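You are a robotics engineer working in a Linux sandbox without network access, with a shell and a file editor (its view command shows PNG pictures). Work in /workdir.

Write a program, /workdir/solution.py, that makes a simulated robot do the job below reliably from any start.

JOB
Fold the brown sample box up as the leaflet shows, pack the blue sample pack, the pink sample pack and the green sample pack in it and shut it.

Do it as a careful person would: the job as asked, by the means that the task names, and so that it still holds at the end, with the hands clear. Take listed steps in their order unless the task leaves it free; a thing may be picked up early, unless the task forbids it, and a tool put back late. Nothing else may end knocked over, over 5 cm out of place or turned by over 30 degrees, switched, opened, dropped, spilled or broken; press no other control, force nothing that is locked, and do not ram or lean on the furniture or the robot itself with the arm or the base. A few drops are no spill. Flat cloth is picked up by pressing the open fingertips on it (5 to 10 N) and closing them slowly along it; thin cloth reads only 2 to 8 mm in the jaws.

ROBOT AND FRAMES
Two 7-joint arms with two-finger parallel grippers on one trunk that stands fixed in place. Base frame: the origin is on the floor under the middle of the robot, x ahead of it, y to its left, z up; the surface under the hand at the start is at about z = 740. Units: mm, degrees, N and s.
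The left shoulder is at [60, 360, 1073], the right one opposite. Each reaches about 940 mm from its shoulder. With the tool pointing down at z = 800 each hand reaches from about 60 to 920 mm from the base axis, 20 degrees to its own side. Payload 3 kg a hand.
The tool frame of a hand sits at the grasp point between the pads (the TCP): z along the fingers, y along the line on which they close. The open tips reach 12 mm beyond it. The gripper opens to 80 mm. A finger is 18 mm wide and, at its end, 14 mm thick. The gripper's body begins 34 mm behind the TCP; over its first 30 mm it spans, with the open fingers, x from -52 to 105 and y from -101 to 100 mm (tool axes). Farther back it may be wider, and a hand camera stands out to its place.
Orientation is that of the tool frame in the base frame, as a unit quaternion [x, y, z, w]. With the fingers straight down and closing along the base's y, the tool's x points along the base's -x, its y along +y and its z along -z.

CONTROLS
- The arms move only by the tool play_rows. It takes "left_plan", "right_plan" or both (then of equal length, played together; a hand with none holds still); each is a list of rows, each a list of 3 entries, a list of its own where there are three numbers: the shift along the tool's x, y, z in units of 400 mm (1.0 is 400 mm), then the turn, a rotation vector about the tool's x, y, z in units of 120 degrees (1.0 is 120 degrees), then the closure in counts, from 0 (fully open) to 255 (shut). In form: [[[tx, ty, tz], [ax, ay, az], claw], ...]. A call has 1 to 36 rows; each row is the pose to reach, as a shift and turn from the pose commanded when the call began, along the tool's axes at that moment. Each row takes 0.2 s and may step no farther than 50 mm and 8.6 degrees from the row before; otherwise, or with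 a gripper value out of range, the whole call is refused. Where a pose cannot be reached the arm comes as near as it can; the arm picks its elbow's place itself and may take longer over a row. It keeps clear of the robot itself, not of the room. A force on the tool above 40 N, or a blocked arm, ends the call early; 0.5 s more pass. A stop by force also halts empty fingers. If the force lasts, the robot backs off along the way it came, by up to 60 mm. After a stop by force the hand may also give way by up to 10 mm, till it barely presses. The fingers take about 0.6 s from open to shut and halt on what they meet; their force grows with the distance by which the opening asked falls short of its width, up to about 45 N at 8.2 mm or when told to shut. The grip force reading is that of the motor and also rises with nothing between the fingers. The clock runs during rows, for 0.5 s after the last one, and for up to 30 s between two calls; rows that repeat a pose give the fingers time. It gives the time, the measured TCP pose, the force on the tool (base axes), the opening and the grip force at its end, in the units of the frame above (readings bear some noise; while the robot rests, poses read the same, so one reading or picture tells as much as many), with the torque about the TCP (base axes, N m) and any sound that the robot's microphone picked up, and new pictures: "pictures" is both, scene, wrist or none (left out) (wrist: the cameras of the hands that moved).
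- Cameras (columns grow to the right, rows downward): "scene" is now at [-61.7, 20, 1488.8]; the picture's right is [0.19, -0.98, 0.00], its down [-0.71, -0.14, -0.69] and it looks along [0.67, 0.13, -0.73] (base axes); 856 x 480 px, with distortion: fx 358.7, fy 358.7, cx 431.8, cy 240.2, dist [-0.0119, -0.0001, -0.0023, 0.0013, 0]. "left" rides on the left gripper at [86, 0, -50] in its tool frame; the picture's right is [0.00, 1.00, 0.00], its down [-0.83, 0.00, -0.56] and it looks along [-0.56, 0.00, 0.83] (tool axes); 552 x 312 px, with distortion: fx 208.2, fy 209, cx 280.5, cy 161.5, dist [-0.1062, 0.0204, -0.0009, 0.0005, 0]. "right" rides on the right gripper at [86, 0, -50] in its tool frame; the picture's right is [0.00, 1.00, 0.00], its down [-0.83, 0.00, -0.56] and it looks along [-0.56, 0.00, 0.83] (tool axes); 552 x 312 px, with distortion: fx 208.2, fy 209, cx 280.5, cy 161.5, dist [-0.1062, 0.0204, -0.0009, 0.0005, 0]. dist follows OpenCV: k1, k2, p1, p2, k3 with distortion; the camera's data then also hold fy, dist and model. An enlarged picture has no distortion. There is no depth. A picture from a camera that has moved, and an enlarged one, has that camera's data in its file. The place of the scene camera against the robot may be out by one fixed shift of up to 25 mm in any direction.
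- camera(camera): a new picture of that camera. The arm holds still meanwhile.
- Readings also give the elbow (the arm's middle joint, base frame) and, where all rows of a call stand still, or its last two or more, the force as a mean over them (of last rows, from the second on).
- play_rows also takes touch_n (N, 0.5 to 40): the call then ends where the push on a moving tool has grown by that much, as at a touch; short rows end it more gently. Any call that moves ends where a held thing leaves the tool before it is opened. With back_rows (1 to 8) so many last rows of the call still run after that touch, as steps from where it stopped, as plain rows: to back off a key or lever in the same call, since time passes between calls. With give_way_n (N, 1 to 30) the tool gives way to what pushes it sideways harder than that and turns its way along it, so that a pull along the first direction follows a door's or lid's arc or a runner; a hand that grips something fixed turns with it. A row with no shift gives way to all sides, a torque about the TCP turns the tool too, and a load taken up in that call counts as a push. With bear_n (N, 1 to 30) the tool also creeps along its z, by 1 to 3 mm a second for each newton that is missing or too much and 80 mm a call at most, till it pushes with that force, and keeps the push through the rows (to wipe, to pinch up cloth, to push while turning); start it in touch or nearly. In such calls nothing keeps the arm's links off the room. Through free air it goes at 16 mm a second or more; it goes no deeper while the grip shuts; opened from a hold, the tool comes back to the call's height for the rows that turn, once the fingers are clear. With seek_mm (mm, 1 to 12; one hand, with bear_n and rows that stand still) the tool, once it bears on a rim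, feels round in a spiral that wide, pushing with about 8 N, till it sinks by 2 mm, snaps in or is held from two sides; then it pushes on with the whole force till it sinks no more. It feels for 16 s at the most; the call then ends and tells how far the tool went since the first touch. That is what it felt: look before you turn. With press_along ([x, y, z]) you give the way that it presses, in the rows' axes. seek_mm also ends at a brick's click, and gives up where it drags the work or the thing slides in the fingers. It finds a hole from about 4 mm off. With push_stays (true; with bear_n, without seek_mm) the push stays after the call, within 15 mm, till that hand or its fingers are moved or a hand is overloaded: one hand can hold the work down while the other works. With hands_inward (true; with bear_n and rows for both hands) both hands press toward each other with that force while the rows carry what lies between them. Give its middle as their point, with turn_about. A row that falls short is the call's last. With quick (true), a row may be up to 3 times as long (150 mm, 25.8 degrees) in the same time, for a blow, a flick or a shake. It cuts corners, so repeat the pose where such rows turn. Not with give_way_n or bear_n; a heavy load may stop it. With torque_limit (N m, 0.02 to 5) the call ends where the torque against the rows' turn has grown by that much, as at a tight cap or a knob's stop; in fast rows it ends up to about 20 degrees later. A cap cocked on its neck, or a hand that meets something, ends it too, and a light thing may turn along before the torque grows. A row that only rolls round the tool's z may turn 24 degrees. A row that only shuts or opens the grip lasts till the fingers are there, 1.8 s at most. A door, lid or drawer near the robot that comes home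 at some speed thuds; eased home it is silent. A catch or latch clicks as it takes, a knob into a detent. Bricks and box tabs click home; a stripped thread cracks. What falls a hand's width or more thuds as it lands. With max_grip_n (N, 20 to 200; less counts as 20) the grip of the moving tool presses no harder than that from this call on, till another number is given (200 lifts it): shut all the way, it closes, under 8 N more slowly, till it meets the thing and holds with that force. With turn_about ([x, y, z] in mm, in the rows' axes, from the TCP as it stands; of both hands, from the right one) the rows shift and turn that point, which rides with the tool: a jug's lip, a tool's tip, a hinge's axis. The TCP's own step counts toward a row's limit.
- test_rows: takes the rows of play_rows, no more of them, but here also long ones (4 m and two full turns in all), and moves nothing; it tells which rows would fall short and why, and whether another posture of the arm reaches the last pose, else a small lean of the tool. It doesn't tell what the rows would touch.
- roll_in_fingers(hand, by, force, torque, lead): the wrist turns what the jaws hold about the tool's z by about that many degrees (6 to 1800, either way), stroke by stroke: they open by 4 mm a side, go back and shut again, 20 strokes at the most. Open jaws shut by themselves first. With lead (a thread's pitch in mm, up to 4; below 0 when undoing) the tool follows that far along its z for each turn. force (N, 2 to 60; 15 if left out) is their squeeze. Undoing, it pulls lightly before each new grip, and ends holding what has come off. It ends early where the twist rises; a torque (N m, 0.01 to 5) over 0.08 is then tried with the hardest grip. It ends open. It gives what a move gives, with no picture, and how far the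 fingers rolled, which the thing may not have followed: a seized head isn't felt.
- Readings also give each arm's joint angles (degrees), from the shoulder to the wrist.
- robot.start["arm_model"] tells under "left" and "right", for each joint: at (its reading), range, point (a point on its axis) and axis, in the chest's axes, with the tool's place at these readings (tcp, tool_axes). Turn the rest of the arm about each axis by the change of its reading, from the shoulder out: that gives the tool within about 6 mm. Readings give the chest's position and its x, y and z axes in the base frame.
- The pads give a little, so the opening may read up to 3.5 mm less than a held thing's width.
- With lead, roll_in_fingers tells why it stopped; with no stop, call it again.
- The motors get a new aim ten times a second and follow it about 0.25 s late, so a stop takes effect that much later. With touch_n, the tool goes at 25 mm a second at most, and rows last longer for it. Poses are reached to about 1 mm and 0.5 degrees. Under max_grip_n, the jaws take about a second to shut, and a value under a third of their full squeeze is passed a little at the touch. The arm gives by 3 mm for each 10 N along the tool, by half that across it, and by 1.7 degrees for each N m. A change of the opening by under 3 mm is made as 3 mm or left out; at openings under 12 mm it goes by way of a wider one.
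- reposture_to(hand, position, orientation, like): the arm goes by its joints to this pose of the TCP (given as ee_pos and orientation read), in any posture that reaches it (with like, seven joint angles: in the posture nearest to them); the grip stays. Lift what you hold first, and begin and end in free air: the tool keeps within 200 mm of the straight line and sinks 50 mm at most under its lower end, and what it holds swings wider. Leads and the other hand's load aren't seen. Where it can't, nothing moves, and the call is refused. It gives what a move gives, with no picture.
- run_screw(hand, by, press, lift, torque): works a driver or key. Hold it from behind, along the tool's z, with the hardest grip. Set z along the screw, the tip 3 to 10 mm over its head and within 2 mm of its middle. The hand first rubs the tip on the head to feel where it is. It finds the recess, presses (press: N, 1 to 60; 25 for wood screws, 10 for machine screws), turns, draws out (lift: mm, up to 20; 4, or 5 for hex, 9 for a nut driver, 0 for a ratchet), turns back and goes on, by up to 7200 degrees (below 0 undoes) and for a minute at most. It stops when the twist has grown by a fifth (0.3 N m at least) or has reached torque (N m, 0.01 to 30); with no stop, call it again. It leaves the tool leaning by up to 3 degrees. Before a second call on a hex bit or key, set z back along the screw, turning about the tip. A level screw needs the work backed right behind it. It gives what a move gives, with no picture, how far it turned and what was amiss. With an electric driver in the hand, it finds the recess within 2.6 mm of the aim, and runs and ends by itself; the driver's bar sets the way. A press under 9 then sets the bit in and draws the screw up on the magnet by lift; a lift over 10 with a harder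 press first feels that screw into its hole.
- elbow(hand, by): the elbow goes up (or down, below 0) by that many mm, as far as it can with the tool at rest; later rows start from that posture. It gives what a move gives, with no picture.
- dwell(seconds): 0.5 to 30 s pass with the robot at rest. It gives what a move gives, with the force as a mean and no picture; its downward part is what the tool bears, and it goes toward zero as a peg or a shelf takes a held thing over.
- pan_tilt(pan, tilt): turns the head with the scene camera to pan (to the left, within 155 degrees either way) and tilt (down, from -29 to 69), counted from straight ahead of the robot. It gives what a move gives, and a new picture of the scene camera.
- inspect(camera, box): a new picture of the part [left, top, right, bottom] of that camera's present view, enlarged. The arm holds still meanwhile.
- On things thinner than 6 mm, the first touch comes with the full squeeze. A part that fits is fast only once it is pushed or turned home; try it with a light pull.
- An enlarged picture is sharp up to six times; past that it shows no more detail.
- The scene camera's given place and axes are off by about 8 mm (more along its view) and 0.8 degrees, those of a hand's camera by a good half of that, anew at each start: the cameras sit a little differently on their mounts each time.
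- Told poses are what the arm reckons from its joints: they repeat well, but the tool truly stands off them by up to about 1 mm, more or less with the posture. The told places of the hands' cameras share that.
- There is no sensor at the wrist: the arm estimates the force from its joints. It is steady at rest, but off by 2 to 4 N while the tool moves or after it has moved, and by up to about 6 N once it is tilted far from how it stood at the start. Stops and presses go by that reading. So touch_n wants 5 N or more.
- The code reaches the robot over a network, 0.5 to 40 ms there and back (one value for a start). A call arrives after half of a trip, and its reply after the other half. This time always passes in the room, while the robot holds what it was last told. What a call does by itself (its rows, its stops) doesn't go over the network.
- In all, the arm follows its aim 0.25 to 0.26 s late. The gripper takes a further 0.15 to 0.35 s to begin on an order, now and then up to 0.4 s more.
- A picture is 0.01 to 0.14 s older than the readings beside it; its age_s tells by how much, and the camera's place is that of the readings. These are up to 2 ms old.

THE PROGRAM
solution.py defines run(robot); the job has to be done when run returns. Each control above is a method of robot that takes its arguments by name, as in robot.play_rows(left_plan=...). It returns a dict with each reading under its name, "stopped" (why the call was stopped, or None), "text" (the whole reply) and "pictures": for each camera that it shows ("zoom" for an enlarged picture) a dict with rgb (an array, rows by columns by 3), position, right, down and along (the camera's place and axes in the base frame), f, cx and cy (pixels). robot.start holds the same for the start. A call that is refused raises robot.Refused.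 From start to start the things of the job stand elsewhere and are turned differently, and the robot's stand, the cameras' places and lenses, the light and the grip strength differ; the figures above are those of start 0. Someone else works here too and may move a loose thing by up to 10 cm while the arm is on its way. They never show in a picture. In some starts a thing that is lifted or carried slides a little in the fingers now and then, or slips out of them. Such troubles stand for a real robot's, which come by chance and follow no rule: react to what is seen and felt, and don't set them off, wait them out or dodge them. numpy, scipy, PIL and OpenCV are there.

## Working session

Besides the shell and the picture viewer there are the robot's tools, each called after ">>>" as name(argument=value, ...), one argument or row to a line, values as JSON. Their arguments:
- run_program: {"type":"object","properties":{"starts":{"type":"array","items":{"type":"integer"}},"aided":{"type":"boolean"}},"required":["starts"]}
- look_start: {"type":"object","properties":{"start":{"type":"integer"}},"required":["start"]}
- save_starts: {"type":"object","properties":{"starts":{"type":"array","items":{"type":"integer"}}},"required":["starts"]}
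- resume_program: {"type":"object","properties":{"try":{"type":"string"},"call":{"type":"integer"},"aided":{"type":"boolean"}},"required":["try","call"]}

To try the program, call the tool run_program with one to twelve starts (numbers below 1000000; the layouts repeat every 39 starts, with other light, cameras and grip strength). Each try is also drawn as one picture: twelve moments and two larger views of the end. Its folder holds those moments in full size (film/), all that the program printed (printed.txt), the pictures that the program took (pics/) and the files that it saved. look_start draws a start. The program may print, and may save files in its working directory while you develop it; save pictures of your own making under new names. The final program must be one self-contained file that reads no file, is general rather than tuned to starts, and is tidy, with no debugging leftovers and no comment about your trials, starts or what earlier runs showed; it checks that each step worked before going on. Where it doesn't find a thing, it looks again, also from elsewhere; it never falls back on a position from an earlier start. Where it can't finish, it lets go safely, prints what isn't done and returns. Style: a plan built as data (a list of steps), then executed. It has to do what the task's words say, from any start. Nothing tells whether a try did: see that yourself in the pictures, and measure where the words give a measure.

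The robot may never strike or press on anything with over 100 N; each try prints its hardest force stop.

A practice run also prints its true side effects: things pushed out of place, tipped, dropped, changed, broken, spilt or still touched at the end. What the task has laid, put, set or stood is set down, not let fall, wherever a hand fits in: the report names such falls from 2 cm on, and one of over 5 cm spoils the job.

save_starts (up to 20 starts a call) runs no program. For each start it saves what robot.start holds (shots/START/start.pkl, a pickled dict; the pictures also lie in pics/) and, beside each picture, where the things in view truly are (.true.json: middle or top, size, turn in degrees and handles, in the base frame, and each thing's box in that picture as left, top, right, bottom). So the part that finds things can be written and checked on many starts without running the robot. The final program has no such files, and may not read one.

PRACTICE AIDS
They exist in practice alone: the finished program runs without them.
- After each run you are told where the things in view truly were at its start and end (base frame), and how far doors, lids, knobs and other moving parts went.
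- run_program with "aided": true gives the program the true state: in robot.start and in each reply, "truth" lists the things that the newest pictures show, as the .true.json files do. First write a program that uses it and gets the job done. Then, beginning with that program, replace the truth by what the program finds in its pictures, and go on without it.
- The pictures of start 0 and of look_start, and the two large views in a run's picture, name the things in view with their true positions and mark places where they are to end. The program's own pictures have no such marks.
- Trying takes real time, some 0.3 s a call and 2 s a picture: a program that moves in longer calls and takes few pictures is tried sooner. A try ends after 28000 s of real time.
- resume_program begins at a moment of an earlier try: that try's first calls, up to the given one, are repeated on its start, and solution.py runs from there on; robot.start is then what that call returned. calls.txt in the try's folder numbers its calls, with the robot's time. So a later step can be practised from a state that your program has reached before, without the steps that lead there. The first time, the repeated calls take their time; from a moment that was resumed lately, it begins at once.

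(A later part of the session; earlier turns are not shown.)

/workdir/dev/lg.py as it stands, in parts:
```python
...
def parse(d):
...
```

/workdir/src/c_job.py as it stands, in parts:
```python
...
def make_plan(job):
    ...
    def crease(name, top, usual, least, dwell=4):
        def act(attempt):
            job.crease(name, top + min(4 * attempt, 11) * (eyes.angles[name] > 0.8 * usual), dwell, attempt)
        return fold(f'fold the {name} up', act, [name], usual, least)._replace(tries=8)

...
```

```bash
cd /workdir && diff -r src src_v8 && echo "src unchanged" && ls runs | tail -4 && ls -la solution.py solution_clean_v8.py && cat dev/x_bite.py | tail -25 && grep -n "fold the near side up" runs/109_start2045/log.txt runs/109_start2043/log.txt runs/105_start2012/log.txt | cut -c1-140
```

```text
src unchanged
113_start3019
114_start3019
115_start3019
116_start3019
-rw-r--r-- 1 agent agent 95648 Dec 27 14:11 solution.py
-rw-r--r-- 1 agent agent 85489 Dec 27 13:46 solution_clean_v8.py
        if swing.pressed(arms) > 5.5:
            break
    return f'{f0} -> {arms.force(holder)} ' + ' '.join(out)
def run(robot):
    job = Job(robot); _J[0] = job
    job.look_round()
    for n in range(13):
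        for v in VARIANTS:
            b0 = job.eyes.box
            try: r = trial(job, *v)
            except Trouble as e: r = 'STOP ' + str(e)[:40]
            n0=_S[0]; job.arms.let_go(); job.eyes.look(); r+=' LETGO'*(_S[0]-n0)
            log('TRIAL', v, r, _state(), f'{job.eyes.box.distance(b0):.1f}')
            if job.eyes.box.x > 600:
                job.station = Frame(540, -36, 180); job.eyes.edge -= 10; job.drag_blank(); job.eyes.edge += 10; job.arms.park(); job.eyes.look()
VERBOSE=(); SAVE=False
VARIANTS=[(23,0.4,0,-35),(23,2,0.6,-35),(23,2,-0.6,-35)]

_S=[0]
_c2=Arms.call
def _c3(s,control,**kw):
    r=_c2(s,control,**kw)
    if r['stopped'] and 'limit' in r['stopped']: _S[0]+=1
    return r
Arms.call=_c3
runs/109_start2045/log.txt:25:47 t68 fold the near side up 
runs/109_start2045/log.txt:39:63 t92 fold the near side up #2 <- box(675,-126,168)  err(3.0,0.5,-0.9) 
runs/109_start2045/log.txt:54:80 t120 fold the near side up #3 <- box(677,-127,167)  err(3.5,0.8,-0.1) 
runs/109_start2043/log.txt:49:80 t114 fold the near side up 
runs/109_start2043/log.txt:63:96 t140 fold the near side up #2 <- box(518,-195,171)  err(-1.8,-2.1,-0.2) 
runs/105_start2012/log.txt:36:62 t91 fold the near side up 
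runs/105_start2012/log.txt:51:79 t116 fold the near side up #2 <- box(609,-233,148)  err(1.4,1.2,0.7) 
runs/105_start2012/log.txt:67:98 t146 fold the near side up #3 <- box(609,-235,148) NS26 err(1.6,0.5,0.7) 
```

```bash
cd /workdir && sed -i 's/job.eyes.box.x > 600/job.eyes.box.x > 705/; s/job.station = Frame(540, -36, 180); job.eyes.edge -= 10; job.drag_blank(); job.eyes.edge += 10/job.station = Frame(660, -124, 180); job.drag_blank()/; s/^VARIANTS=.*/VARIANTS=[(23,2,0,-35),(23,2,0.6,-35),(23,2,0.3,-35)]/' dev/x_bite.py && ./mr 109_start2045 47 'fold the near side up' "$(cat dev/x_bite.py)"
```

```text
state of call 47
```

>>> resume_program(
  try="109_start2045",
  call=47,
  aided=true,
)

```text
start 2045: the program ran to its end; ended at 1109 s after 705 calls; force stops 13, the hardest at 40 N; side effects: none; picture: runs/117_start2045/film.png
truly, at the start (base frame, mm): brown sample box middle [671.0, -124.0, 741.0], turned 168.0 degrees; blue sample pack middle [536.0, 157.0, 749.0], turned -141.0 degrees; brown sample box inside top [670.0, -126.0, 743.0], turned 168.0 degrees; pink sample pack middle [648.0, 268.0, 749.0], turned -115.0 degrees; green sample pack middle [759.0, 233.0, 749.0], turned 142.0 degrees; brown sample box back wall middle [648.0, -228.0, 741.0], turned to -0.0 degrees (shut 90.0, open 0.0); brown sample box right back ear middle [535.0, -202.0, 741.0], turned to 0.0 degrees (shut 90.0, open 0.0); brown sample box lid middle [626.0, -326.0, 741.0], turned to 0.0 degrees (shut 90.0, open 0.0); brown sample box right lid wing middle [523.0, -306.0, 741.0], turned to 0.0 degrees (shut 90.0, open 0.0); brown sample box right side middle [558.0, -100.0, 741.0], turned to 0.0 degrees (shut 90.0, open 0.0); brown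 sample box left back ear middle [761.0, -252.0, 741.0], turned to 0.0 degrees (shut 90.0, open 0.0); brown sample box left lid wing middle [729.0, -352.0, 741.0], turned to 0.0 degrees (shut 90.0, open 0.0); brown sample box left side middle [784.0, -149.0, 741.0], turned to 0.0 degrees (shut 90.0, open 0.0); brown sample box lid flap middle [606.0, -420.0, 741.0], turned to 0.0 degrees (shut 90.0, open 0.0); brown sample box front wall middle [693.0, -21.0, 741.0], turned to -0.0 degrees (shut 90.0, open 0.0); brown sample box right front ear middle [581.0, 5.0, 741.0], turned to -0.0 degrees (shut 90.0, open 0.0)
truly, at the end (base frame, mm): brown sample box middle [687.0, -151.0, 742.0], turned 156.0 degrees; blue sample pack middle [548.0, 241.0, 749.0], turned -90.0 degrees; brown sample box inside top [686.0, -153.0, 743.0], turned 156.0 degrees; pink sample pack middle [648.0, 268.0, 749.0], turned -115.0 degrees; green sample pack middle [759.0, 233.0, 749.0], turned 142.0 degrees; brown sample box lid flap middle [564.0, -427.0, 741.0], turned to 0.0 degrees (shut 90.0, open 0.0); brown sample box right lid wing middle [506.0, -300.0, 742.0], turned to 0.3 degrees (shut 90.0, open 0.0); brown sample box lid middle [603.0, -340.0, 741.0], turned to 0.0 degrees (shut 90.0, open 0.0); brown sample box left lid wing middle [698.0, -385.0, 742.0], turned to 0.1 degrees (shut 90.0, open 0.0); brown sample box right back ear middle [540.0, -201.0, 748.0], turned to 0.0 degrees (shut 90.0, open 0.0); brown sample box back wall middle [644.0, -248.0, 742.0], turned to -0.0 degrees (shut 90.0, open 0.0); brown sample box left back ear middle [750.0, -294.0, 742.0], turned to 0.1 degrees (shut 90.0, open 0.0); brown sample box right side middle [582.0, -105.0, 748.0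], turned to 16.6 degrees (shut 90.0, open 0.0)
truly, parts that move: brown sample box back wall turns from 90 (shut) to 0 (open) degrees: -0 at the start, -0 to 0.3 on the way, -0 at the end; brown sample box right back ear turns from 90 (shut) to 0 (open) degrees: 0 at the start, 0 to 0.1 on the way, 0 at the end; brown sample box lid turns from 90 (shut) to 0 (open) degrees: 0 at the start, -0.1 to 0 on the way, 0 at the end; brown sample box right lid wing turns from 90 (shut) to 0 (open) degrees: 0 at the start, 0 to 0.4 on the way, 0.3 at the end; brown sample box right side turns from 90 (shut) to 0 (open) degrees: 0 at the start, 0 to 18.2 on the way, 16.6 at the end; brown sample box left back ear turns from 90 (shut) to 0 (open) degrees: 0 at the start, 0 to 0.1 on the way, 0.1 at the end; brown sample box left lid wing turns from 90 (shut) to 0 (open) degrees: 0 at the start, 0 to 0.1 on the way, 0.1 at the end; brown sample box left side turns from 90 (shut) to 0 (open) degrees: 0 at the start, 0 to 0.3 on the way, 0.3 at the end
```

```bash
cd /workdir && grep TRIAL runs/117*/log.txt | sort -s -k2,5 | sed 's/\[[^]]*\] -> //' | cut -c1-120
```

```text
TRIAL (23, 2, 0, -35) STOP stopped in row 2 (right hand): the force box(673,-126,168)  3.1
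TRIAL (23, 2, 0, -35) [ 3.1 -1.2 18.4] 4:4.9 6:5.6 box(673,-130,167) NS6 2.4
TRIAL (23, 2, 0, -35) [ 4.2 -1.  18.8] 4:5.3 6:5.9 box(671,-135,166) NS9 0.8
TRIAL (23, 2, 0, -35) [ 5.2  0.  18.9] 4:4.6 6:5.3 8:5.9 box(669,-139,164) NS9 1.6
TRIAL (23, 2, 0, -35) [ 4.4 -1.4 19. ] 4:3.7 6:4.9 8:5.0 10:5.0 12:6.0 box(674,-145,163) NS12 2.9
TRIAL (23, 2, 0, -35) STOP stopped in row 1 (right hand): the force box(674,-150,162) NS15 3.4
TRIAL (23, 2, 0, -35) [ 3.8 -1.3 19. ] 4:3.7 6:4.0 8:4.8 10:6.0 box(682,-156,161) NS13 6.5
TRIAL (23, 2, 0, -35) [ 5.7 -3.4 18.2] 4:3.7 6:4.3 8:5.1 10:5.1 12:5.3 14:6.0 box(690,-160,159) NS14 3.4
TRIAL (23, 2, 0, -35) STOP stopped in row 2 (right hand): the force box(696,-169,158) NS14 6.8
TRIAL (23, 2, 0, -35) [ 6.7 -3.4 17.7] 4:3.0 6:4.0 8:4.1 10:5.1 12:5.3 14:5.6 box(701,-175,156) NS15 2.8
TRIAL (23, 2, 0, -35) STOP stopped in row 2 (right hand): the force box(707,-183,155) NS16 8.1
TRIAL (23, 2, 0, -35) STOP stopped in row 1 (right hand): the force box(684,-139,157) NS18 3.0
TRIAL (23, 2, 0, -35) STOP stopped in row 2 (right hand): the force box(690,-147,156) NS18 7.6
TRIAL (23, 2, 0.3, -35) [ 3.5 -1.2 18.7] 4:5.0 6:6.1 box(672,-128,167) NS4 1.6
TRIAL (23, 2, 0.3, -35) [ 2.8 -2.7 20.4] 4:5.8 box(670,-134,166) NS7 2.4
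TRIAL (23, 2, 0.3, -35) [ 1.2 -3.4 20.2] 4:4.8 6:5.6 box(668,-137,165) NS9 1.4
TRIAL (23, 2, 0.3, -35) STOP stopped in row 2 (right hand): the force box(673,-143,164) NS12 5.4
TRIAL (23, 2, 0.3, -35) [ 5.5  0.8 18.7] 4:3.4 6:4.9 8:5.6 box(671,-149,163) NS13 2.8
TRIAL (23, 2, 0.3, -35) STOP stopped in row 1 (right hand): the force box(681,-153,161) NS15 3.8
TRIAL (23, 2, 0.3, -35) STOP stopped in row 2 (right hand): the force box(688,-158,160) NS15 5.4
TRIAL (23, 2, 0.3, -35) [ 5.5 -3.2 18.5] 4:3.5 6:3.5 8:4.5 10:4.9 12:5.0 14:6.2 box(690,-165,158) NS15 2.7
TRIAL (23, 2, 0.3, -35) [ 7.3 -2.1 20.5] 4:3.6 6:3.7 8:4.4 10:4.5 12:5.0 14:6.0 box(700,-173,157) NS15 2.2
TRIAL (23, 2, 0.3, -35) [ 7.4 -4.7 18.1] 4:3.7 6:4.4 8:4.5 10:5.2 12:5.4 14:5.6 box(699,-180,155) NS16 3.1
TRIAL (23, 2, 0.3, -35) STOP stopped in row 1 (right hand): the force box(681,-138,157) NS18 8.1
TRIAL (23, 2, 0.3, -35) [ 2.7 -2.3 18.7] 4:3.2 6:4.1 8:4.6 10:5.6 box(683,-144,157) NS16 2.2
TRIAL (23, 2, 0.3, -35) [ 3.1 -2.1 19.9] 4:3.7 6:4.3 8:5.0 10:5.7 box(687,-151,156) NS17 1.8
TRIAL (23, 2, 0.6, -35) [ 1.4 -2.1 20.3] 4:4.7 6:5.8 box(672,-127,167)  2.2
TRIAL (23, 2, 0.6, -35) [ 0.9 -0.8 19.2] 4:5.5 box(672,-132,166) NS7 2.3
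TRIAL (23, 2, 0.6, -35) [-2.4 -3.6 23.1] 4:6.0 box(669,-136,166) NS9 2.9
TRIAL (23, 2, 0.6, -35) [-0.2 -1.4 19.7] 4:4.3 6:5.7 box(667,-140,164) NS10 2.6
TRIAL (23, 2, 0.6, -35) [ 4.  -2.2 21.5] 4:4.5 6:5.1 8:5.0 10:6.5 box(672,-147,163) NS13 2.1
TRIAL (23, 2, 0.6, -35) STOP stopped in row 2 (right hand): the force box(678,-152,162) NS15 4.6
TRIAL (23, 2, 0.6, -35) STOP the box has been moved box(683,-156,160) NS11 3.7
TRIAL (23, 2, 0.6, -35) [ 5.3 -1.1 18.8] 4:4.5 6:4.2 8:5.2 10:5.1 12:6.1 box(690,-163,159) NS14 2.6
TRIAL (23, 2, 0.6, -35) STOP stopped in row 1 (right hand): the force box(700,-171,157) NS17 4.5
TRIAL (23, 2, 0.6, -35) [ 6.6 -2.1 18.4] 4:4.3 6:4.2 8:5.4 10:5.2 12:6.5 box(700,-177,156) NS16 2.2
TRIAL (23, 2, 0.6, -35) STOP stopped in row 3 (right hand): the force box(674,-135,158) NS18 2.2
TRIAL (23, 2, 0.6, -35) [ 6.1 -4.  17.9] 4:3.2 6:4.2 8:4.1 10:4.2 12:5.5 14:5.7 box(684,-142,157) NS16 2.3
TRIAL (23, 2, 0.6, -35) [ 0.2 -3.  21.8] 4:3.1 6:4.6 8:5.6 box(688,-149,156) NS17 2.9
```

```bash
cd /workdir && sed -i 's/\[name\], usual, least)._replace(tries=8)/[name], usual, least)._replace(tries=12)/' src/c_job.py && diff -r src src_v8; ./fin && awk 'length>120{print FILENAME": "FNR}' solution.py; python3 - <<'E'
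import ast,re
s=open('/workdir/solution.py').read(); t=ast.parse(s)
names=set()
for n in ast.walk(t):
    if isinstance(n,(ast.FunctionDef,ast.ClassDef)): names.add(n.name)
    if isinstance(n,ast.Name) and isinstance(n.ctx,ast.Store): names.add(n.id)
    if isinstance(n,ast.Attribute) and isinstance(n.ctx,ast.Store): names.add(n.attr)
    if isinstance(n,ast.alias): names.add(n.asname or n.name)
print('used once:',[n for n in names if len(re.findall(r'\b'+n+r'\b',s))<2])
print(re.findall(r'truth|open\(|pickle|debug|TODO',s))
E
```

```text
diff -r src/c_job.py src_v8/c_job.py
777c777
<         return fold(f'fold the {name} up', act, [name], usual, least)._replace(tries=12)
---
>         return fold(f'fold the {name} up', act, [name], usual, least)._replace(tries=8)
1727 solution.py
used once: ['run']
[]
```

>>> run_program(
  starts=[4018,4019,4021,4023,4025,4026,4028,4029,4031,4032,4034,4035],
  aided=false,
)

```text
start 4018: the program ran to its end; ended at 750 s after 400 calls; force stops 0; side effects: none; picture: runs/118_start4018/film.png
truly, at the start (base frame, mm): brown sample box middle [727.0, -223.0, 741.0], turned 174.0 degrees; blue sample pack middle [622.0, 193.0, 749.0], turned -117.0 degrees; brown sample box inside top [727.0, -224.0, 743.0], turned 174.0 degrees; pink sample pack middle [755.0, 189.0, 749.0], turned 67.0 degrees; green sample pack middle [857.0, 241.0, 749.0], turned 100.0 degrees; brown sample box right back ear middle [601.0, -315.0, 741.0], turned to 0.0 degrees (shut 90.0, open 0.0); brown sample box right side middle [612.0, -210.0, 741.0], turned to 0.0 degrees (shut 90.0, open 0.0); brown sample box right lid wing middle [599.0, -419.0, 741.0], turned to 0.0 degrees (shut 90.0, open 0.0); brown sample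 box back wall middle [715.0, -328.0, 741.0], turned to -0.0 degrees (shut 90.0, open 0.0); brown sample box right front ear middle [623.0, -103.0, 741.0], turned to -0.0 degrees (shut 90.0, open 0.0); brown sample box lid middle [704.0, -428.0, 741.0], turned to 0.0 degrees (shut 90.0, open 0.0); brown sample box front wall middle [738.0, -117.0, 741.0], turned to -0.0 degrees (shut 90.0, open 0.0); brown sample box wall top middle [741.0, -90.0, 741.0], turned to -0.0 degrees (shut 90.0, open 0.0); brown sample box lid flap middle [694.0, -523.0, 741.0], turned to 0.0 degrees (shut 90.0, open 0.0); brown sample box inner wall middle [744.0, -63.0, 741.0], turned to 0.0 degrees (shut 90.0, open 0.0); brown sample box left back ear middle [830.0, -340.0, 741.0], turned to 0.0 degrees (shut 90.0, open 0.0)
truly, at the end (base frame, mm): brown sample box middle [648.0, -37.0, 741.0], turned -180.0 degrees; blue sample pack middle [705.0, -39.0, 752.0], turned -90.0 degrees; brown sample box inside top [648.0, -39.0, 743.0], turned -180.0 degrees; pink sample pack middle [664.0, -39.0, 752.0], turned 90.0 degrees; green sample pack middle [604.0, -39.0, 752.0], turned 90.0 degrees; brown sample box right back ear middle [584.0, -115.0, 766.0], turned to 89.7 degrees (shut 90.0, open 0.0)
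truly, parts that move: brown sample box right back ear turns from 90 (shut) to 0 (open) degrees: 0 at the start, -6.2 to 170.2 on the way, 89.7 at the end; brown sample box right side turns from 90 (shut) to 0 (open) degrees: 0 at the start, 0 to 137.5 on the way, 89.6 at the end; brown sample box right lid wing turns from 90 (shut) to 0 (open) degrees: 0 at the start, -0.9 to 158.2 on the way, 91.1 at the end; brown sample box back wall turns from 90 (shut) to 0 (open) degrees: -0 at the start, -1.5 to 90.5 on the way, 87.6 at the end; brown sample box right front ear turns from 90 (shut) to 0 (open) degrees: -0 at the start, -6.2 to 136.5 on the way, 89.6 at the end; brown sample box lid turns from 90 (shut) to 0 (open) degrees: 0 at the start, -1.1 to 94.9 on the way, 94.9 at the end; brown sample box front wall turns from 90 (shut) to 0 (open) degrees: -0 at the start, -1.4 to 90.9 on the way, 89.4 at the end; brown sample box wall top turns from 90 (shut) to 0 (open) degrees: -0 at the start, -0.4 to 88 on the way, 82.6 at the end
pack the pink pack: stopped in row 7 (left hand): the held thing left the tool; the commanded pose is now the measured one

start 4019: the program ran to its end; ended at 707 s after 363 calls; force stops 0; side effects: none; picture: runs/118_start4019/film.png
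truly, at the start (base frame, mm): brown sample box middle [622.0, -62.0, 741.0], turned 176.0 degrees; blue sample pack middle [504.0, 286.0, 749.0], turned -129.0 degrees; brown sample box inside top [622.0, -63.0, 743.0], turned 176.0 degrees; pink sample pack middle [654.0, 262.0, 749.0], turned -16.0 degrees; green sample pack middle [781.0, 136.0, 749.0], turned -33.0 degrees; brown sample box right side middle [506.0, -53.0, 741.0], turned to 0.0 degrees (shut 90.0, open 0.0); brown sample box right back ear middle [499.0, -158.0, 741.0], turned to 0.0 degrees (shut 90.0, open 0.0); brown sample box right front ear middle [515.0, 54.0, 741.0], turned to -0.0 degrees (shut 90.0, open 0.0); brown sample box right lid wing middle [500.0, -262.0, 741.0], turned to 0.0 degrees (shut 90.0, open 0.0); brown sample box back wall middle [614.0, -167.0, 741.0], turned to -0.0 degrees (shut 90.0, open 0.0); brown sample box inner wall middle [634.0, 98.0, 741.0], turned to 0.0 degrees (shut 90.0, open 0.0); brown sample box front wall middle [630.0, 44.0, 741.0], turned to -0.0 degrees (shut 90.0, open 0.0); brown sample box wall top middle [632.0, 71.0, 741.0], turned to -0.0 degrees (shut 90.0, open 0.0); brown sample box lid middle [606.0, -267.0, 741.0], turned to 0.0 degrees (shut 90.0, open 0.0)
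truly, at the end (base frame, mm): brown sample box middle [553.0, -38.0, 741.0], turned 180.0 degrees; blue sample pack middle [603.0, -44.0, 752.0], turned -91.0 degrees; pink sample pack middle [562.0, -46.0, 752.0], turned -91.0 degrees; green sample pack middle [512.0, -43.0, 752.0], turned -91.0 degrees; brown sample box right back ear middle [488.0, -116.0, 766.0], turned to 89.4 degrees (shut 90.0, open 0.0); brown sample box back wall middle [553.0, -120.0, 766.0], turned to 87.9 degrees (shut 90.0, open 0.0); brown sample box left back ear middle [617.0, -116.0, 766.0], turned to 89.7 degrees (shut 90.0, open 0.0)
truly, parts that move: brown sample box right side turns from 90 (shut) to 0 (open) degrees: 0 at the start, 0 to 136.4 on the way, 89.5 at the end; brown sample box right back ear turns from 90 (shut) to 0 (open) degrees: 0 at the start, -3.9 to 165.2 on the way, 89.4 at the end; brown sample box right front ear turns from 90 (shut) to 0 (open) degrees: -0 at the start, -3.9 to 135.8 on the way, 89.6 at the end; brown sample box right lid wing turns from 90 (shut) to 0 (open) degrees: 0 at the start, -1.6 to 156.5 on the way, 90.4 at the end; brown sample box back wall turns from 90 (shut) to 0 (open) degrees: -0 at the start, -0.2 to 90.5 on the way, 87.9 at the end; brown sample box inner wall turns from 90 (shut) to 0 (open) degrees: 0 at the start, 0 to 111.6 on the way, 96.9 at the end; brown sample box front wall turns from 90 (shut) to 0 (open) degrees: -0 at the start, -0.6 to 90.8 on the way, 89.5 at the end; brown sample box wall top turns from 90 (shut) to 0 (open) degrees: -0 at the start, -0.4 to 87.5 on the way, 82.1 at the end

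start 4021: the program ran to its end; ended at 741 s after 394 calls; force stops 0; side effects: none; picture: runs/118_start4021/film.png
truly, at the start (base frame, mm): brown sample box middle [626.0, -77.0, 741.0], turned 152.0 degrees; blue sample pack middle [537.0, 165.0, 749.0], turned 73.0 degrees; brown sample box inside top [625.0, -79.0, 743.0], turned 152.0 degrees; pink sample pack middle [747.0, 150.0, 749.0], turned -96.0 degrees; green sample pack middle [786.0, 324.0, 749.0], turned 57.0 degrees; brown sample box right back ear middle [475.0, -116.0, 741.0], turned to 0.0 degrees (shut 90.0, open 0.0); brown sample box back wall middle [576.0, -170.0, 741.0], turned to -0.0 degrees (shut 90.0, open 0.0); brown sample box right lid wing middle [434.0, -212.0, 741.0], turned to 0.0 degrees (shut 90.0, open 0.0); brown sample box lid middle [529.0, -259.0, 741.0], turned to 0.0 degrees (shut 90.0, open 0.0); brown sample box right side middle [524.0, -23.0, 741.0], turned to 0.0 degrees (shut 90.0, open 0.0); brown sample box right front ear middle [575.0, 72.0, 741.0], turned to -0.0 degrees (shut 90.0, open 0.0); brown sample box left back ear middle [678.0, -224.0, 741.0], turned to 0.0 degrees (shut 90.0, open 0.0); brown sample box lid flap middle [484.0, -344.0, 741.0], turned to 0.0 degrees (shut 90.0, open 0.0); brown sample box left lid wing middle [620.0, -312.0, 741.0], turned to 0.0 degrees (shut 90.0, open 0.0); brown sample box left side middle [728.0, -132.0, 741.0], turned to 0.0 degrees (shut 90.0, open 0.0); brown sample box inner wall middle [701.0, 64.0, 741.0], turned to 0.0 degrees (shut 90.0, open 0.0)
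truly, at the end (base frame, mm): brown sample box middle [581.0, -37.0, 741.0], turned 179.0 degrees; blue sample pack middle [631.0, -39.0, 752.0], turned 89.0 degrees; pink sample pack middle [590.0, -40.0, 752.0], turned -91.0 degrees; green sample pack middle [540.0, -37.0, 752.0], turned 88.0 degrees; brown sample box right back ear middle [515.0, -114.0, 766.0], turned to 89.5 degrees (shut 90.0, open 0.0); brown sample box back wall middle [579.0, -120.0, 766.0], turned to 87.5 degrees (shut 90.0, open 0.0)
truly, parts that move: brown sample box right back ear turns from 90 (shut) to 0 (open) degrees: 0 at the start, -5.8 to 165.1 on the way, 89.5 at the end; brown sample box back wall turns from 90 (shut) to 0 (open) degrees: -0 at the start, -1 to 90.5 on the way, 87.5 at the end; brown sample box right lid wing turns from 90 (shut) to 0 (open) degrees: 0 at the start, -0.1 to 157.3 on the way, 90.5 at the end; brown sample box lid turns from 90 (shut) to 0 (open) degrees: 0 at the start, -1.1 to 94.9 on the way, 94.9 at the end; brown sample box right side turns from 90 (shut) to 0 (open) degrees: 0 at the start, 0 to 137.4 on the way, 89.6 at the end; brown sample box right front ear turns from 90 (shut) to 0 (open) degrees: -0 at the start, -5.9 to 136.4 on the way, 89.6 at the end; brown sample box left back ear turns from 90 (shut) to 0 (open) degrees: 0 at the start, -1.8 to 164.8 on the way, 89.4 at the end; brown sample box lid flap turns from 90 (shut) to 0 (open) degrees: 0 at the start, 0 to 103.4 on the way, 84.8 at the end

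start 4023: the program ran to its end; ended at 774 s after 403 calls; force stops 0; side effects: none; picture: runs/118_start4023/film.png
truly, at the start (base frame, mm): brown sample box middle [572.0, -347.0, 741.0], turned -144.0 degrees; blue sample pack middle [552.0, -69.0, 749.0], turned 87.0 degrees; brown sample box inside top [573.0, -348.0, 743.0], turned -144.0 degrees; pink sample pack middle [788.0, 49.0, 749.0], turned 177.0 degrees; green sample pack middle [659.0, -92.0, 749.0], turned 168.0 degrees; brown sample box front wall middle [510.0, -261.0, 741.0], turned to -0.0 degrees (shut 90.0, open 0.0); brown sample box right front ear middle [416.0, -328.0, 741.0], turned to -0.0 degrees (shut 90.0, open 0.0); brown sample box wall top middle [494.0, -239.0, 741.0], turned to -0.0 degrees (shut 90.0, open 0.0); brown sample box right side middle [479.0, -415.0, 741.0], turned to 0.0 degrees (shut 90.0, open 0.0); brown sample box inner wall middle [478.0, -217.0, 741.0], turned to 0.0 degrees (shut 90.0, open 0.0); brown sample box left front ear middle [603.0, -192.0, 741.0], turned to -0.0 degrees (shut 90.0, open 0.0); brown sample box left side middle [666.0, -279.0, 741.0], turned to 0.0 degrees (shut 90.0, open 0.0); brown sample box right back ear middle [540.0, -500.0, 741.0], turned to 0.0 degrees (shut 90.0, open 0.0); brown sample box back wall middle [634.0, -432.0, 741.0], turned to -0.0 degrees (shut 90.0, open 0.0); brown sample box left back ear middle [727.0, -364.0, 741.0], turned to 0.0 degrees (shut 90.0, open 0.0); brown sample box lid middle [693.0, -514.0, 741.0], turned to 0.0 degrees (shut 90.0, open 0.0)
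truly, at the end (base frame, mm): brown sample box middle [535.0, -51.0, 741.0], turned 179.0 degrees; blue sample pack middle [584.0, -59.0, 752.0], turned 85.0 degrees; pink sample pack middle [544.0, -56.0, 752.0], turned -95.0 degrees; green sample pack middle [493.0, -55.0, 752.0], turned 88.0 degrees; brown sample box right back ear middle [469.0, -128.0, 766.0], turned to 89.5 degrees (shut 90.0, open 0.0); brown sample box back wall middle [533.0, -133.0, 766.0], turned to 88.4 degrees (shut 90.0, open 0.0); brown sample box left back ear middle [598.0, -131.0, 766.0], turned to 89.5 degrees (shut 90.0, open 0.0)
truly, parts that move: brown sample box front wall turns from 90 (shut) to 0 (open) degrees: -0 at the start, -0.8 to 90.7 on the way, 89.4 at the end; brown sample box right front ear turns from 90 (shut) to 0 (open) degrees: -0 at the start, -6.7 to 135 on the way, 89.6 at the end; brown sample box wall top turns from 90 (shut) to 0 (open) degrees: -0 at the start, -0.4 to 87.7 on the way, 82.4 at the end; brown sample box right side turns from 90 (shut) to 0 (open) degrees: 0 at the start, 0 to 137.8 on the way, 89.6 at the end; brown sample box inner wall turns from 90 (shut) to 0 (open) degrees: 0 at the start, 0 to 112.9 on the way, 96.7 at the end; brown sample box left front ear turns from 90 (shut) to 0 (open) degrees: -0 at the start, -7.2 to 135.8 on the way, 89.6 at the end; brown sample box left side turns from 90 (shut) to 0 (open) degrees: 0 at the start, 0 to 138 on the way, 89.6 at the end; brown sample box right back ear turns from 90 (shut) to 0 (open) degrees: 0 at the start, -6.7 to 166.3 on the way, 89.5 at the end

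start 4025: the program ran to its end; ended at 783 s after 420 calls; force stops 0; side effects: none; picture: runs/118_start4025/film.png
truly, at the start (base frame, mm): brown sample box middle [636.0, -311.0, 741.0], turned -173.0 degrees; blue sample pack middle [631.0, -17.0, 749.0], turned -118.0 degrees; brown sample box inside top [636.0, -312.0, 743.0], turned -173.0 degrees; pink sample pack middle [511.0, 15.0, 749.0], turned -89.0 degrees; green sample pack middle [779.0, 63.0, 749.0], turned 17.0 degrees; brown sample box right side middle [521.0, -325.0, 741.0], turned to 0.0 degrees (shut 90.0, open 0.0); brown sample box right back ear middle [534.0, -429.0, 741.0], turned to 0.0 degrees (shut 90.0, open 0.0); brown sample box right front ear middle [508.0, -218.0, 741.0], turned to -0.0 degrees (shut 90.0, open 0.0); brown sample box back wall middle [649.0, -416.0, 741.0], turned to -0.0 degrees (shut 90.0, open 0.0); brown sample box right lid wing middle [557.0, -531.0, 741.0], turned to 0.0 degrees (shut 90.0, open 0.0); brown sample box front wall middle [623.0, -206.0, 741.0], turned to -0.0 degrees (shut 90.0, open 0.0); brown sample box wall top middle [620.0, -179.0, 741.0], turned to -0.0 degrees (shut 90.0, open 0.0); brown sample box inner wall middle [616.0, -152.0, 741.0], turned to 0.0 degrees (shut 90.0, open 0.0); brown sample box lid middle [661.0, -515.0, 741.0], turned to 0.0 degrees (shut 90.0, open 0.0); brown sample box left side middle [751.0, -296.0, 741.0], turned to 0.0 degrees (shut 90.0, open 0.0); brown sample box left back ear middle [764.0, -401.0, 741.0], turned to 0.0 degrees (shut 90.0, open 0.0)
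truly, at the end (base frame, mm): brown sample box middle [567.0, -47.0, 741.0], turned 179.0 degrees; blue sample pack middle [616.0, -53.0, 752.0], turned -91.0 degrees; pink sample pack middle [576.0, -53.0, 752.0], turned -91.0 degrees; green sample pack middle [525.0, -50.0, 752.0], turned 89.0 degrees; brown sample box right back ear middle [501.0, -124.0, 766.0], turned to 89.7 degrees (shut 90.0, open 0.0); brown sample box back wall middle [566.0, -129.0, 766.0], turned to 87.5 degrees (shut 90.0, open 0.0); brown sample box left back ear middle [631.0, -126.0, 766.0], turned to 89.6 degrees (shut 90.0, open 0.0)
truly, parts that move: brown sample box right side turns from 90 (shut) to 0 (open) degrees: 0 at the start, 0 to 136.2 on the way, 89.6 at the end; brown sample box right back ear turns from 90 (shut) to 0 (open) degrees: 0 at the start, -3.4 to 169.7 on the way, 89.7 at the end; brown sample box right front ear turns from 90 (shut) to 0 (open) degrees: -0 at the start, -3.5 to 135.5 on the way, 89.6 at the end; brown sample box back wall turns from 90 (shut) to 0 (open) degrees: -0 at the start, -0.2 to 90.5 on the way, 87.5 at the end; brown sample box right lid wing turns from 90 (shut) to 0 (open) degrees: 0 at the start, 0 to 154.6 on the way, 89 at the end; brown sample box front wall turns from 90 (shut) to 0 (open) degrees: -0 at the start, -2.5 to 90.7 on the way, 89.5 at the end; brown sample box wall top turns from 90 (shut) to 0 (open) degrees: -0 at the start, -0.3 to 87.6 on the way, 82 at the end; brown sample box inner wall turns from 90 (shut) to 0 (open) degrees: 0 at the start, 0 to 112.6 on the way, 97.1 at the end

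start 4026: the program ran to its end; ended at 754 s after 391 calls; force stops 1, the hardest at 41 N; side effects: none; picture: runs/118_start4026/film.png
truly, at the start (base frame, mm): brown sample box middle [560.0, -22.0, 741.0], turned 169.0 degrees; blue sample pack middle [555.0, 391.0, 749.0], turned -125.0 degrees; brown sample box inside top [560.0, -24.0, 743.0], turned 169.0 degrees; pink sample pack middle [591.0, 249.0, 749.0], turned -105.0 degrees; green sample pack middle [691.0, 360.0, 749.0], turned -7.0 degrees; brown sample box right side middle [447.0, 0.0, 741.0], turned to 0.0 degrees (shut 90.0, open 0.0); brown sample box right back ear middle [427.0, -103.0, 741.0], turned to 0.0 degrees (shut 90.0, open 0.0); brown sample box back wall middle [540.0, -126.0, 741.0], turned to -0.0 degrees (shut 90.0, open 0.0); brown sample box right front ear middle [467.0, 106.0, 741.0], turned to -0.0 degrees (shut 90.0, open 0.0); brown sample box right lid wing middle [416.0, -207.0, 741.0], turned to 0.0 degrees (shut 90.0, open 0.0); brown sample box lid middle [520.0, -225.0, 741.0], turned to 0.0 degrees (shut 90.0, open 0.0); brown sample box front wall middle [581.0, 82.0, 741.0], turned to -0.0 degrees (shut 90.0, open 0.0); brown sample box wall top middle [586.0, 109.0, 741.0], turned to -0.0 degrees (shut 90.0, open 0.0); brown sample box inner wall middle [591.0, 135.0, 741.0], turned to 0.0 degrees (shut 90.0, open 0.0); brown sample box left side middle [674.0, -44.0, 741.0], turned to 0.0 degrees (shut 90.0, open 0.0); brown sample box left back ear middle [653.0, -148.0, 741.0], turned to 0.0 degrees (shut 90.0, open 0.0)
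truly, at the end (base frame, mm): brown sample box middle [576.0, -46.0, 741.0], turned 179.0 degrees; blue sample pack middle [628.0, -49.0, 752.0], turned -91.0 degrees; pink sample pack middle [587.0, -51.0, 752.0], turned -91.0 degrees; green sample pack middle [535.0, -48.0, 752.0], turned 89.0 degrees; brown sample box right back ear middle [510.0, -124.0, 766.0], turned to 89.4 degrees (shut 90.0, open 0.0); brown sample box back wall middle [575.0, -129.0, 766.0], turned to 87.7 degrees (shut 90.0, open 0.0); brown sample box left back ear middle [640.0, -125.0, 766.0], turned to 89.9 degrees (shut 90.0, open 0.0)
truly, parts that move: brown sample box right side turns from 90 (shut) to 0 (open) degrees: 0 at the start, 0 to 136.6 on the way, 89.6 at the end; brown sample box right back ear turns from 90 (shut) to 0 (open) degrees: 0 at the start, -4.3 to 166 on the way, 89.4 at the end; brown sample box back wall turns from 90 (shut) to 0 (open) degrees: -0 at the start, -0.2 to 90.5 on the way, 87.7 at the end; brown sample box right front ear turns from 90 (shut) to 0 (open) degrees: -0 at the start, -4.3 to 135.6 on the way, 89.6 at the end; brown sample box right lid wing turns from 90 (shut) to 0 (open) degrees: 0 at the start, 0 to 155.3 on the way, 89.5 at the end; brown sample box lid turns from 90 (shut) to 0 (open) degrees: 0 at the start, -1.1 to 94.7 on the way, 94.7 at the end; brown sample box front wall turns from 90 (shut) to 0 (open) degrees: -0 at the start, -0.9 to 90.8 on the way, 89.5 at the end; brown sample box wall top turns from 90 (shut) to 0 (open) degrees: -0 at the start, -0.4 to 87.6 on the way, 79.6 at the end
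roll the inner wall over: stopped in row 4 (left hand): the force on the tool passed its limit at 41 N (the readings are from after the stop); the commanded pose is now the measured one
pack the green pack: stopped in row 8 (left hand): the held thing left the tool; the commanded pose is now the measured one

start 4028: the program ran to its end; ended at 754 s after 398 calls; force stops 1, the hardest at 40 N; side effects: none; picture: runs/118_start4028/film.png
truly, at the start (base frame, mm): brown sample box middle [646.0, -124.0, 741.0], turned -173.0 degrees; blue sample pack middle [704.0, 147.0, 749.0], turned 156.0 degrees; brown sample box inside top [646.0, -125.0, 743.0], turned -173.0 degrees; pink sample pack middle [503.0, 144.0, 749.0], turned 62.0 degrees; green sample pack middle [617.0, 270.0, 749.0], turned 169.0 degrees; brown sample box right back ear middle [544.0, -242.0, 741.0], turned to 0.0 degrees (shut 90.0, open 0.0); brown sample box back wall middle [659.0, -229.0, 741.0], turned to -0.0 degrees (shut 90.0, open 0.0); brown sample box right lid wing middle [566.0, -344.0, 741.0], turned to 0.0 degrees (shut 90.0, open 0.0); brown sample box right side middle [531.0, -138.0, 741.0], turned to 0.0 degrees (shut 90.0, open 0.0); brown sample box lid middle [671.0, -329.0, 741.0], turned to 0.0 degrees (shut 90.0, open 0.0); brown sample box left back ear middle [773.0, -214.0, 741.0], turned to 0.0 degrees (shut 90.0, open 0.0); brown sample box right front ear middle [518.0, -31.0, 741.0], turned to -0.0 degrees (shut 90.0, open 0.0); brown sample box lid flap middle [682.0, -424.0, 741.0], turned to 0.0 degrees (shut 90.0, open 0.0); brown sample box left lid wing middle [776.0, -319.0, 741.0], turned to 0.0 degrees (shut 90.0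, open 0.0); brown sample box left side middle [761.0, -110.0, 741.0], turned to 0.0 degrees (shut 90.0, open 0.0); brown sample box front wall middle [633.0, -19.0, 741.0], turned to -0.0 degrees (shut 90.0, open 0.0)
truly, at the end (base frame, mm): brown sample box middle [554.0, -38.0, 741.0], turned 179.0 degrees; blue sample pack middle [603.0, -43.0, 752.0], turned 88.0 degrees; brown sample box inside top [554.0, -40.0, 743.0], turned 179.0 degrees; pink sample pack middle [563.0, -42.0, 752.0], turned 88.0 degrees; green sample pack middle [514.0, -41.0, 752.0], turned 89.0 degrees; brown sample box right back ear middle [488.0, -115.0, 766.0], turned to 89.6 degrees (shut 90.0, open 0.0); brown sample box back wall middle [553.0, -120.0, 766.0], turned to 87.5 degrees (shut 90.0, open 0.0); brown sample box left back ear middle [617.0, -117.0, 766.0], turned to 89.6 degrees (shut 90.0, open 0.0)
truly, parts that move: brown sample box right back ear turns from 90 (shut) to 0 (open) degrees: 0 at the start, -5 to 162.3 on the way, 89.6 at the end; brown sample box back wall turns from 90 (shut) to 0 (open) degrees: -0 at the start, -0.3 to 90.5 on the way, 87.5 at the end; brown sample box right lid wing turns from 90 (shut) to 0 (open) degrees: 0 at the start, 0 to 156.7 on the way, 90.2 at the end; brown sample box right side turns from 90 (shut) to 0 (open) degrees: 0 at the start, 0 to 136.9 on the way, 89.5 at the end; brown sample box lid turns from 90 (shut) to 0 (open) degrees: 0 at the start, -1.1 to 94.5 on the way, 94.5 at the end; brown sample box left back ear turns from 90 (shut) to 0 (open) degrees: 0 at the start, -7.8 to 166.8 on the way, 89.6 at the end; brown sample box right front ear turns from 90 (shut) to 0 (open) degrees: -0 at the start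, -5 to 135.8 on the way, 89.6 at the end; brown sample box lid flap turns from 90 (shut) to 0 (open) degrees: 0 at the start, 0 to 103.2 on the way, 84.7 at the end
fold the back ears in: stopped in row 1 (left hand): the force on the tool passed its limit at 40 N (the readings are from after the stop); the commanded pose is now the measured one

start 4029: the program ran to its end; ended at 792 s after 422 calls; force stops 0; side effects: none; picture: runs/118_start4029/film.png
truly, at the start (base frame, mm): brown sample box middle [650.0, -188.0, 741.0], turned -160.0 degrees; blue sample pack middle [573.0, 110.0, 749.0], turned 28.0 degrees; brown sample box inside top [650.0, -190.0, 743.0], turned -160.0 degrees; pink sample pack middle [867.0, 14.0, 749.0], turned -115.0 degrees; green sample pack middle [760.0, 50.0, 749.0], turned -77.0 degrees; brown sample box right side middle [541.0, -228.0, 741.0], turned to 0.0 degrees (shut 90.0, open 0.0); brown sample box right front ear middle [504.0, -128.0, 741.0], turned to -0.0 degrees (shut 90.0, open 0.0); brown sample box right back ear middle [578.0, -327.0, 741.0], turned to 0.0 degrees (shut 90.0, open 0.0); brown sample box front wall middle [613.0, -89.0, 741.0], turned to -0.0 degrees (shut 90.0, open 0.0); brown sample box wall top middle [604.0, -63.0, 741.0], turned to -0.0 degrees (shut 90.0, open 0.0); brown sample box inner wall middle [594.0, -38.0, 741.0], turned to 0.0 degrees (shut 90.0, open 0.0); brown sample box back wall middle [687.0, -287.0, 741.0], turned to -0.0 degrees (shut 90.0, open 0.0); brown sample box right lid wing middle [624.0, -421.0, 741.0], turned to 0.0 degrees (shut 90.0, open 0.0); brown sample box left front ear middle [721.0, -47.0, 741.0], turned to -0.0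 degrees (shut 90.0, open 0.0); brown sample box lid middle [721.0, -382.0, 741.0], turned to 0.0 degrees (shut 90.0, open 0.0); brown sample box left side middle [758.0, -148.0, 741.0], turned to 0.0 degrees (shut 90.0, open 0.0)
truly, at the end (base frame, mm): brown sample box middle [601.0, -37.0, 741.0], turned 180.0 degrees; blue sample pack middle [650.0, -39.0, 752.0], turned 87.0 degrees; brown sample box inside top [601.0, -38.0, 743.0], turned 180.0 degrees; pink sample pack middle [610.0, -40.0, 752.0], turned -93.0 degrees; green sample pack middle [557.0, -37.0, 752.0], turned -91.0 degrees; brown sample box right back ear middle [535.0, -115.0, 766.0], turned to 89.4 degrees (shut 90.0, open 0.0); brown sample box back wall middle [600.0, -119.0, 766.0], turned to 87.6 degrees (shut 90.0, open 0.0)
truly, parts that move: brown sample box right side turns from 90 (shut) to 0 (open) degrees: 0 at the start, 0 to 136.5 on the way, 89.5 at the end; brown sample box right front ear turns from 90 (shut) to 0 (open) degrees: -0 at the start, -4.2 to 136.2 on the way, 89.6 at the end; brown sample box right back ear turns from 90 (shut) to 0 (open) degrees: 0 at the start, -4.2 to 167.6 on the way, 89.4 at the end; brown sample box front wall turns from 90 (shut) to 0 (open) degrees: -0 at the start, -1.5 to 90.8 on the way, 89.5 at the end; brown sample box wall top turns from 90 (shut) to 0 (open) degrees: -0 at the start, -0.4 to 88 on the way, 82.2 at the end; brown sample box inner wall turns from 90 (shut) to 0 (open) degrees: 0 at the start, 0 to 112.3 on the way, 96.9 at the end; brown sample box back wall turns from 90 (shut) to 0 (open) degrees: -0 at the start, -0.9 to 90.5 on the way, 87.6 at the end; brown sample box right lid wing turns from 90 (shut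) to 0 (open) degrees: 0 at the start, -0.8 to 157.4 on the way, 90.6 at the end

start 4031: the program ran to its end; ended at 773 s after 406 calls; force stops 0; side effects: none; picture: runs/118_start4031/film.png
truly, at the start (base frame, mm): brown sample box middle [647.0, -249.0, 741.0], turned -150.0 degrees; blue sample pack middle [610.0, 35.0, 749.0], turned -66.0 degrees; brown sample box inside top [647.0, -250.0, 743.0], turned -150.0 degrees; pink sample pack middle [507.0, 4.0, 749.0], turned -113.0 degrees; green sample pack middle [763.0, 69.0, 749.0], turned -140.0 degrees; brown sample box right side middle [547.0, -307.0, 741.0], turned to 0.0 degrees (shut 90.0, open 0.0); brown sample box right back ear middle [600.0, -398.0, 741.0], turned to 0.0 degrees (shut 90.0, open 0.0); brown sample box back wall middle [700.0, -340.0, 741.0], turned to -0.0 degrees (shut 90.0, open 0.0); brown sample box right front ear middle [493.0, -214.0, 741.0], turned to -0.0 degrees (shut 90.0, open 0.0); brown sample box front wall middle [593.0, -157.0, 741.0], turned to -0.0 degrees (shut 90.0, open 0.0); brown sample box wall top middle [579.0, -134.0, 741.0], turned to -0.0 degrees (shut 90.0, open 0.0); brown sample box left side middle [746.0, -190.0, 741.0], turned to 0.0 degrees (shut 90.0, open 0.0); brown sample box right lid wing middle [661.0, -483.0, 741.0], turned to 0.0 degrees (shut 90.0, open 0.0); brown sample box inner wall middle [566.0, -111.0, 741.0], turned to 0.0 degrees (shut 90.0, open 0.0); brown sample box lid middle [751.0, -427.0, 741.0], turned to 0.0 degrees (shut 90.0, open 0.0); brown sample box left back ear middle [799.0, -281.0, 741.0], turned to 0.0 degrees (shut 90.0, open 0.0)
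truly, at the end (base frame, mm): brown sample box middle [572.0, -45.0, 741.0], turned 179.0 degrees; blue sample pack middle [622.0, -49.0, 752.0], turned -91.0 degrees; pink sample pack middle [582.0, -57.0, 752.0], turned -91.0 degrees; green sample pack middle [531.0, -46.0, 752.0], turned -92.0 degrees; brown sample box right back ear middle [506.0, -122.0, 766.0], turned to 89.8 degrees (shut 90.0, open 0.0); brown sample box back wall middle [570.0, -127.0, 766.0], turned to 88.0 degrees (shut 90.0, open 0.0); brown sample box left back ear middle [635.0, -125.0, 766.0], turned to 89.4 degrees (shut 90.0, open 0.0)
truly, parts that move: brown sample box right side turns from 90 (shut) to 0 (open) degrees: 0 at the start, 0 to 136.7 on the way, 89.6 at the end; brown sample box right back ear turns from 90 (shut) to 0 (open) degrees: 0 at the start, -4.5 to 167 on the way, 89.8 at the end; brown sample box back wall turns from 90 (shut) to 0 (open) degrees: -0 at the start, -0.4 to 90.5 on the way, 88 at the end; brown sample box right front ear turns from 90 (shut) to 0 (open) degrees: -0 at the start, -4.5 to 136.4 on the way, 89.6 at the end; brown sample box front wall turns from 90 (shut) to 0 (open) degrees: -0 at the start, -1.4 to 90.8 on the way, 89.4 at the end; brown sample box wall top turns from 90 (shut) to 0 (open) degrees: -0 at the start, -0.3 to 87.6 on the way, 82.8 at the end; brown sample box left side turns from 90 (shut) to 0 (open) degrees: 0 at the start, 0 to 137.7 on the way, 89.6 at the end; brown sample box right lid wing turns from 90 (shut) to 0 (open) degrees: 0 at the start, 0 to 156.2 on the way, 89.8 at the end

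start 4032: the program ran to its end; ended at 808 s after 425 calls; force stops 0; side effects: none; picture: runs/118_start4032/film.png
truly, at the start (base frame, mm): brown sample box middle [516.0, -193.0, 741.0], turned 171.0 degrees; blue sample pack middle [345.0, 145.0, 749.0], turned 38.0 degrees; brown sample box inside top [516.0, -195.0, 743.0], turned 171.0 degrees; pink sample pack middle [436.0, 33.0, 749.0], turned -13.0 degrees; green sample pack middle [485.0, 132.0, 749.0], turned 93.0 degrees; brown sample box back wall middle [499.0, -297.0, 741.0], turned to -0.0 degrees (shut 90.0, open 0.0); brown sample box left back ear middle [614.0, -315.0, 741.0], turned to 0.0 degrees (shut 90.0, open 0.0); brown sample box left side middle [630.0, -211.0, 741.0], turned to 0.0 degrees (shut 90.0, open 0.0); brown sample box right back ear middle [386.0, -278.0, 741.0], turned to 0.0 degrees (shut 90.0, open 0.0); brown sample box inner wall middle [542.0, -35.0, 741.0], turned to 0.0 degrees (shut 90.0, open 0.0); brown sample box lid middle [483.0, -397.0, 741.0], turned to 0.0 degrees (shut 90.0, open 0.0); brown sample box right side middle [402.0, -175.0, 741.0], turned to 0.0 degrees (shut 90.0, open 0.0); brown sample box front wall middle [533.0, -89.0, 741.0], turned to -0.0 degrees (shut 90.0, open 0.0); brown sample box left lid wing middle [587.0, -416.0, 741.0], turned to 0.0 degrees (shut 90.0, open 0.0); brown sample box wall top middle [537.0, -61.0, 741.0], turned to -0.0 degrees (shut 90.0, open 0.0); brown sample box right lid wing middle [379.0, -383.0, 741.0], turned to 0.0 degrees (shut 90.0, open 0.0)
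truly, at the end (base frame, mm): brown sample box middle [434.0, -38.0, 741.0], turned 179.0 degrees; blue sample pack middle [484.0, -40.0, 752.0], turned 89.0 degrees; pink sample pack middle [444.0, -42.0, 752.0], turned -91.0 degrees; green sample pack middle [396.0, -39.0, 752.0], turned 89.0 degrees; brown sample box back wall middle [433.0, -121.0, 766.0], turned to 87.6 degrees (shut 90.0, open 0.0); brown sample box left back ear middle [498.0, -117.0, 766.0], turned to 89.5 degrees (shut 90.0, open 0.0); brown sample box right back ear middle [369.0, -116.0, 766.0], turned to 89.4 degrees (shut 90.0, open 0.0)
truly, parts that move: brown sample box back wall turns from 90 (shut) to 0 (open) degrees: -0 at the start, -0.5 to 90.5 on the way, 87.6 at the end; brown sample box left back ear turns from 90 (shut) to 0 (open) degrees: 0 at the start, -6.7 to 168.9 on the way, 89.5 at the end; brown sample box left side turns from 90 (shut) to 0 (open) degrees: 0 at the start, 0 to 137.8 on the way, 89.6 at the end; brown sample box right back ear turns from 90 (shut) to 0 (open) degrees: 0 at the start, -5.4 to 161.3 on the way, 89.4 at the end; brown sample box inner wall turns from 90 (shut) to 0 (open) degrees: 0 at the start, -0.3 to 112 on the way, 96.4 at the end; brown sample box lid turns from 90 (shut) to 0 (open) degrees: 0 at the start, -1.1 to 94.9 on the way, 94.9 at the end; brown sample box right side turns from 90 (shut) to 0 (open) degrees: 0 at the start, 0 to 137.1 on the way, 89.6 at the end; brown sample box front wall turns from 90 (shut) to 0 (open) degrees: -0 at the start, -1.4 to 90.8 on the way, 89.4 at the end
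roll the inner wall over: right hand out of reach, approached as far as the arm can: row 6 (row 6: joint 5, 6 at its end (1 is at the shoulder); short by 33.0 mm and 2.0 degrees)

start 4034: the program ran to its end; ended at 716 s after 384 calls; force stops 0; side effects: none; picture: runs/118_start4034/film.png
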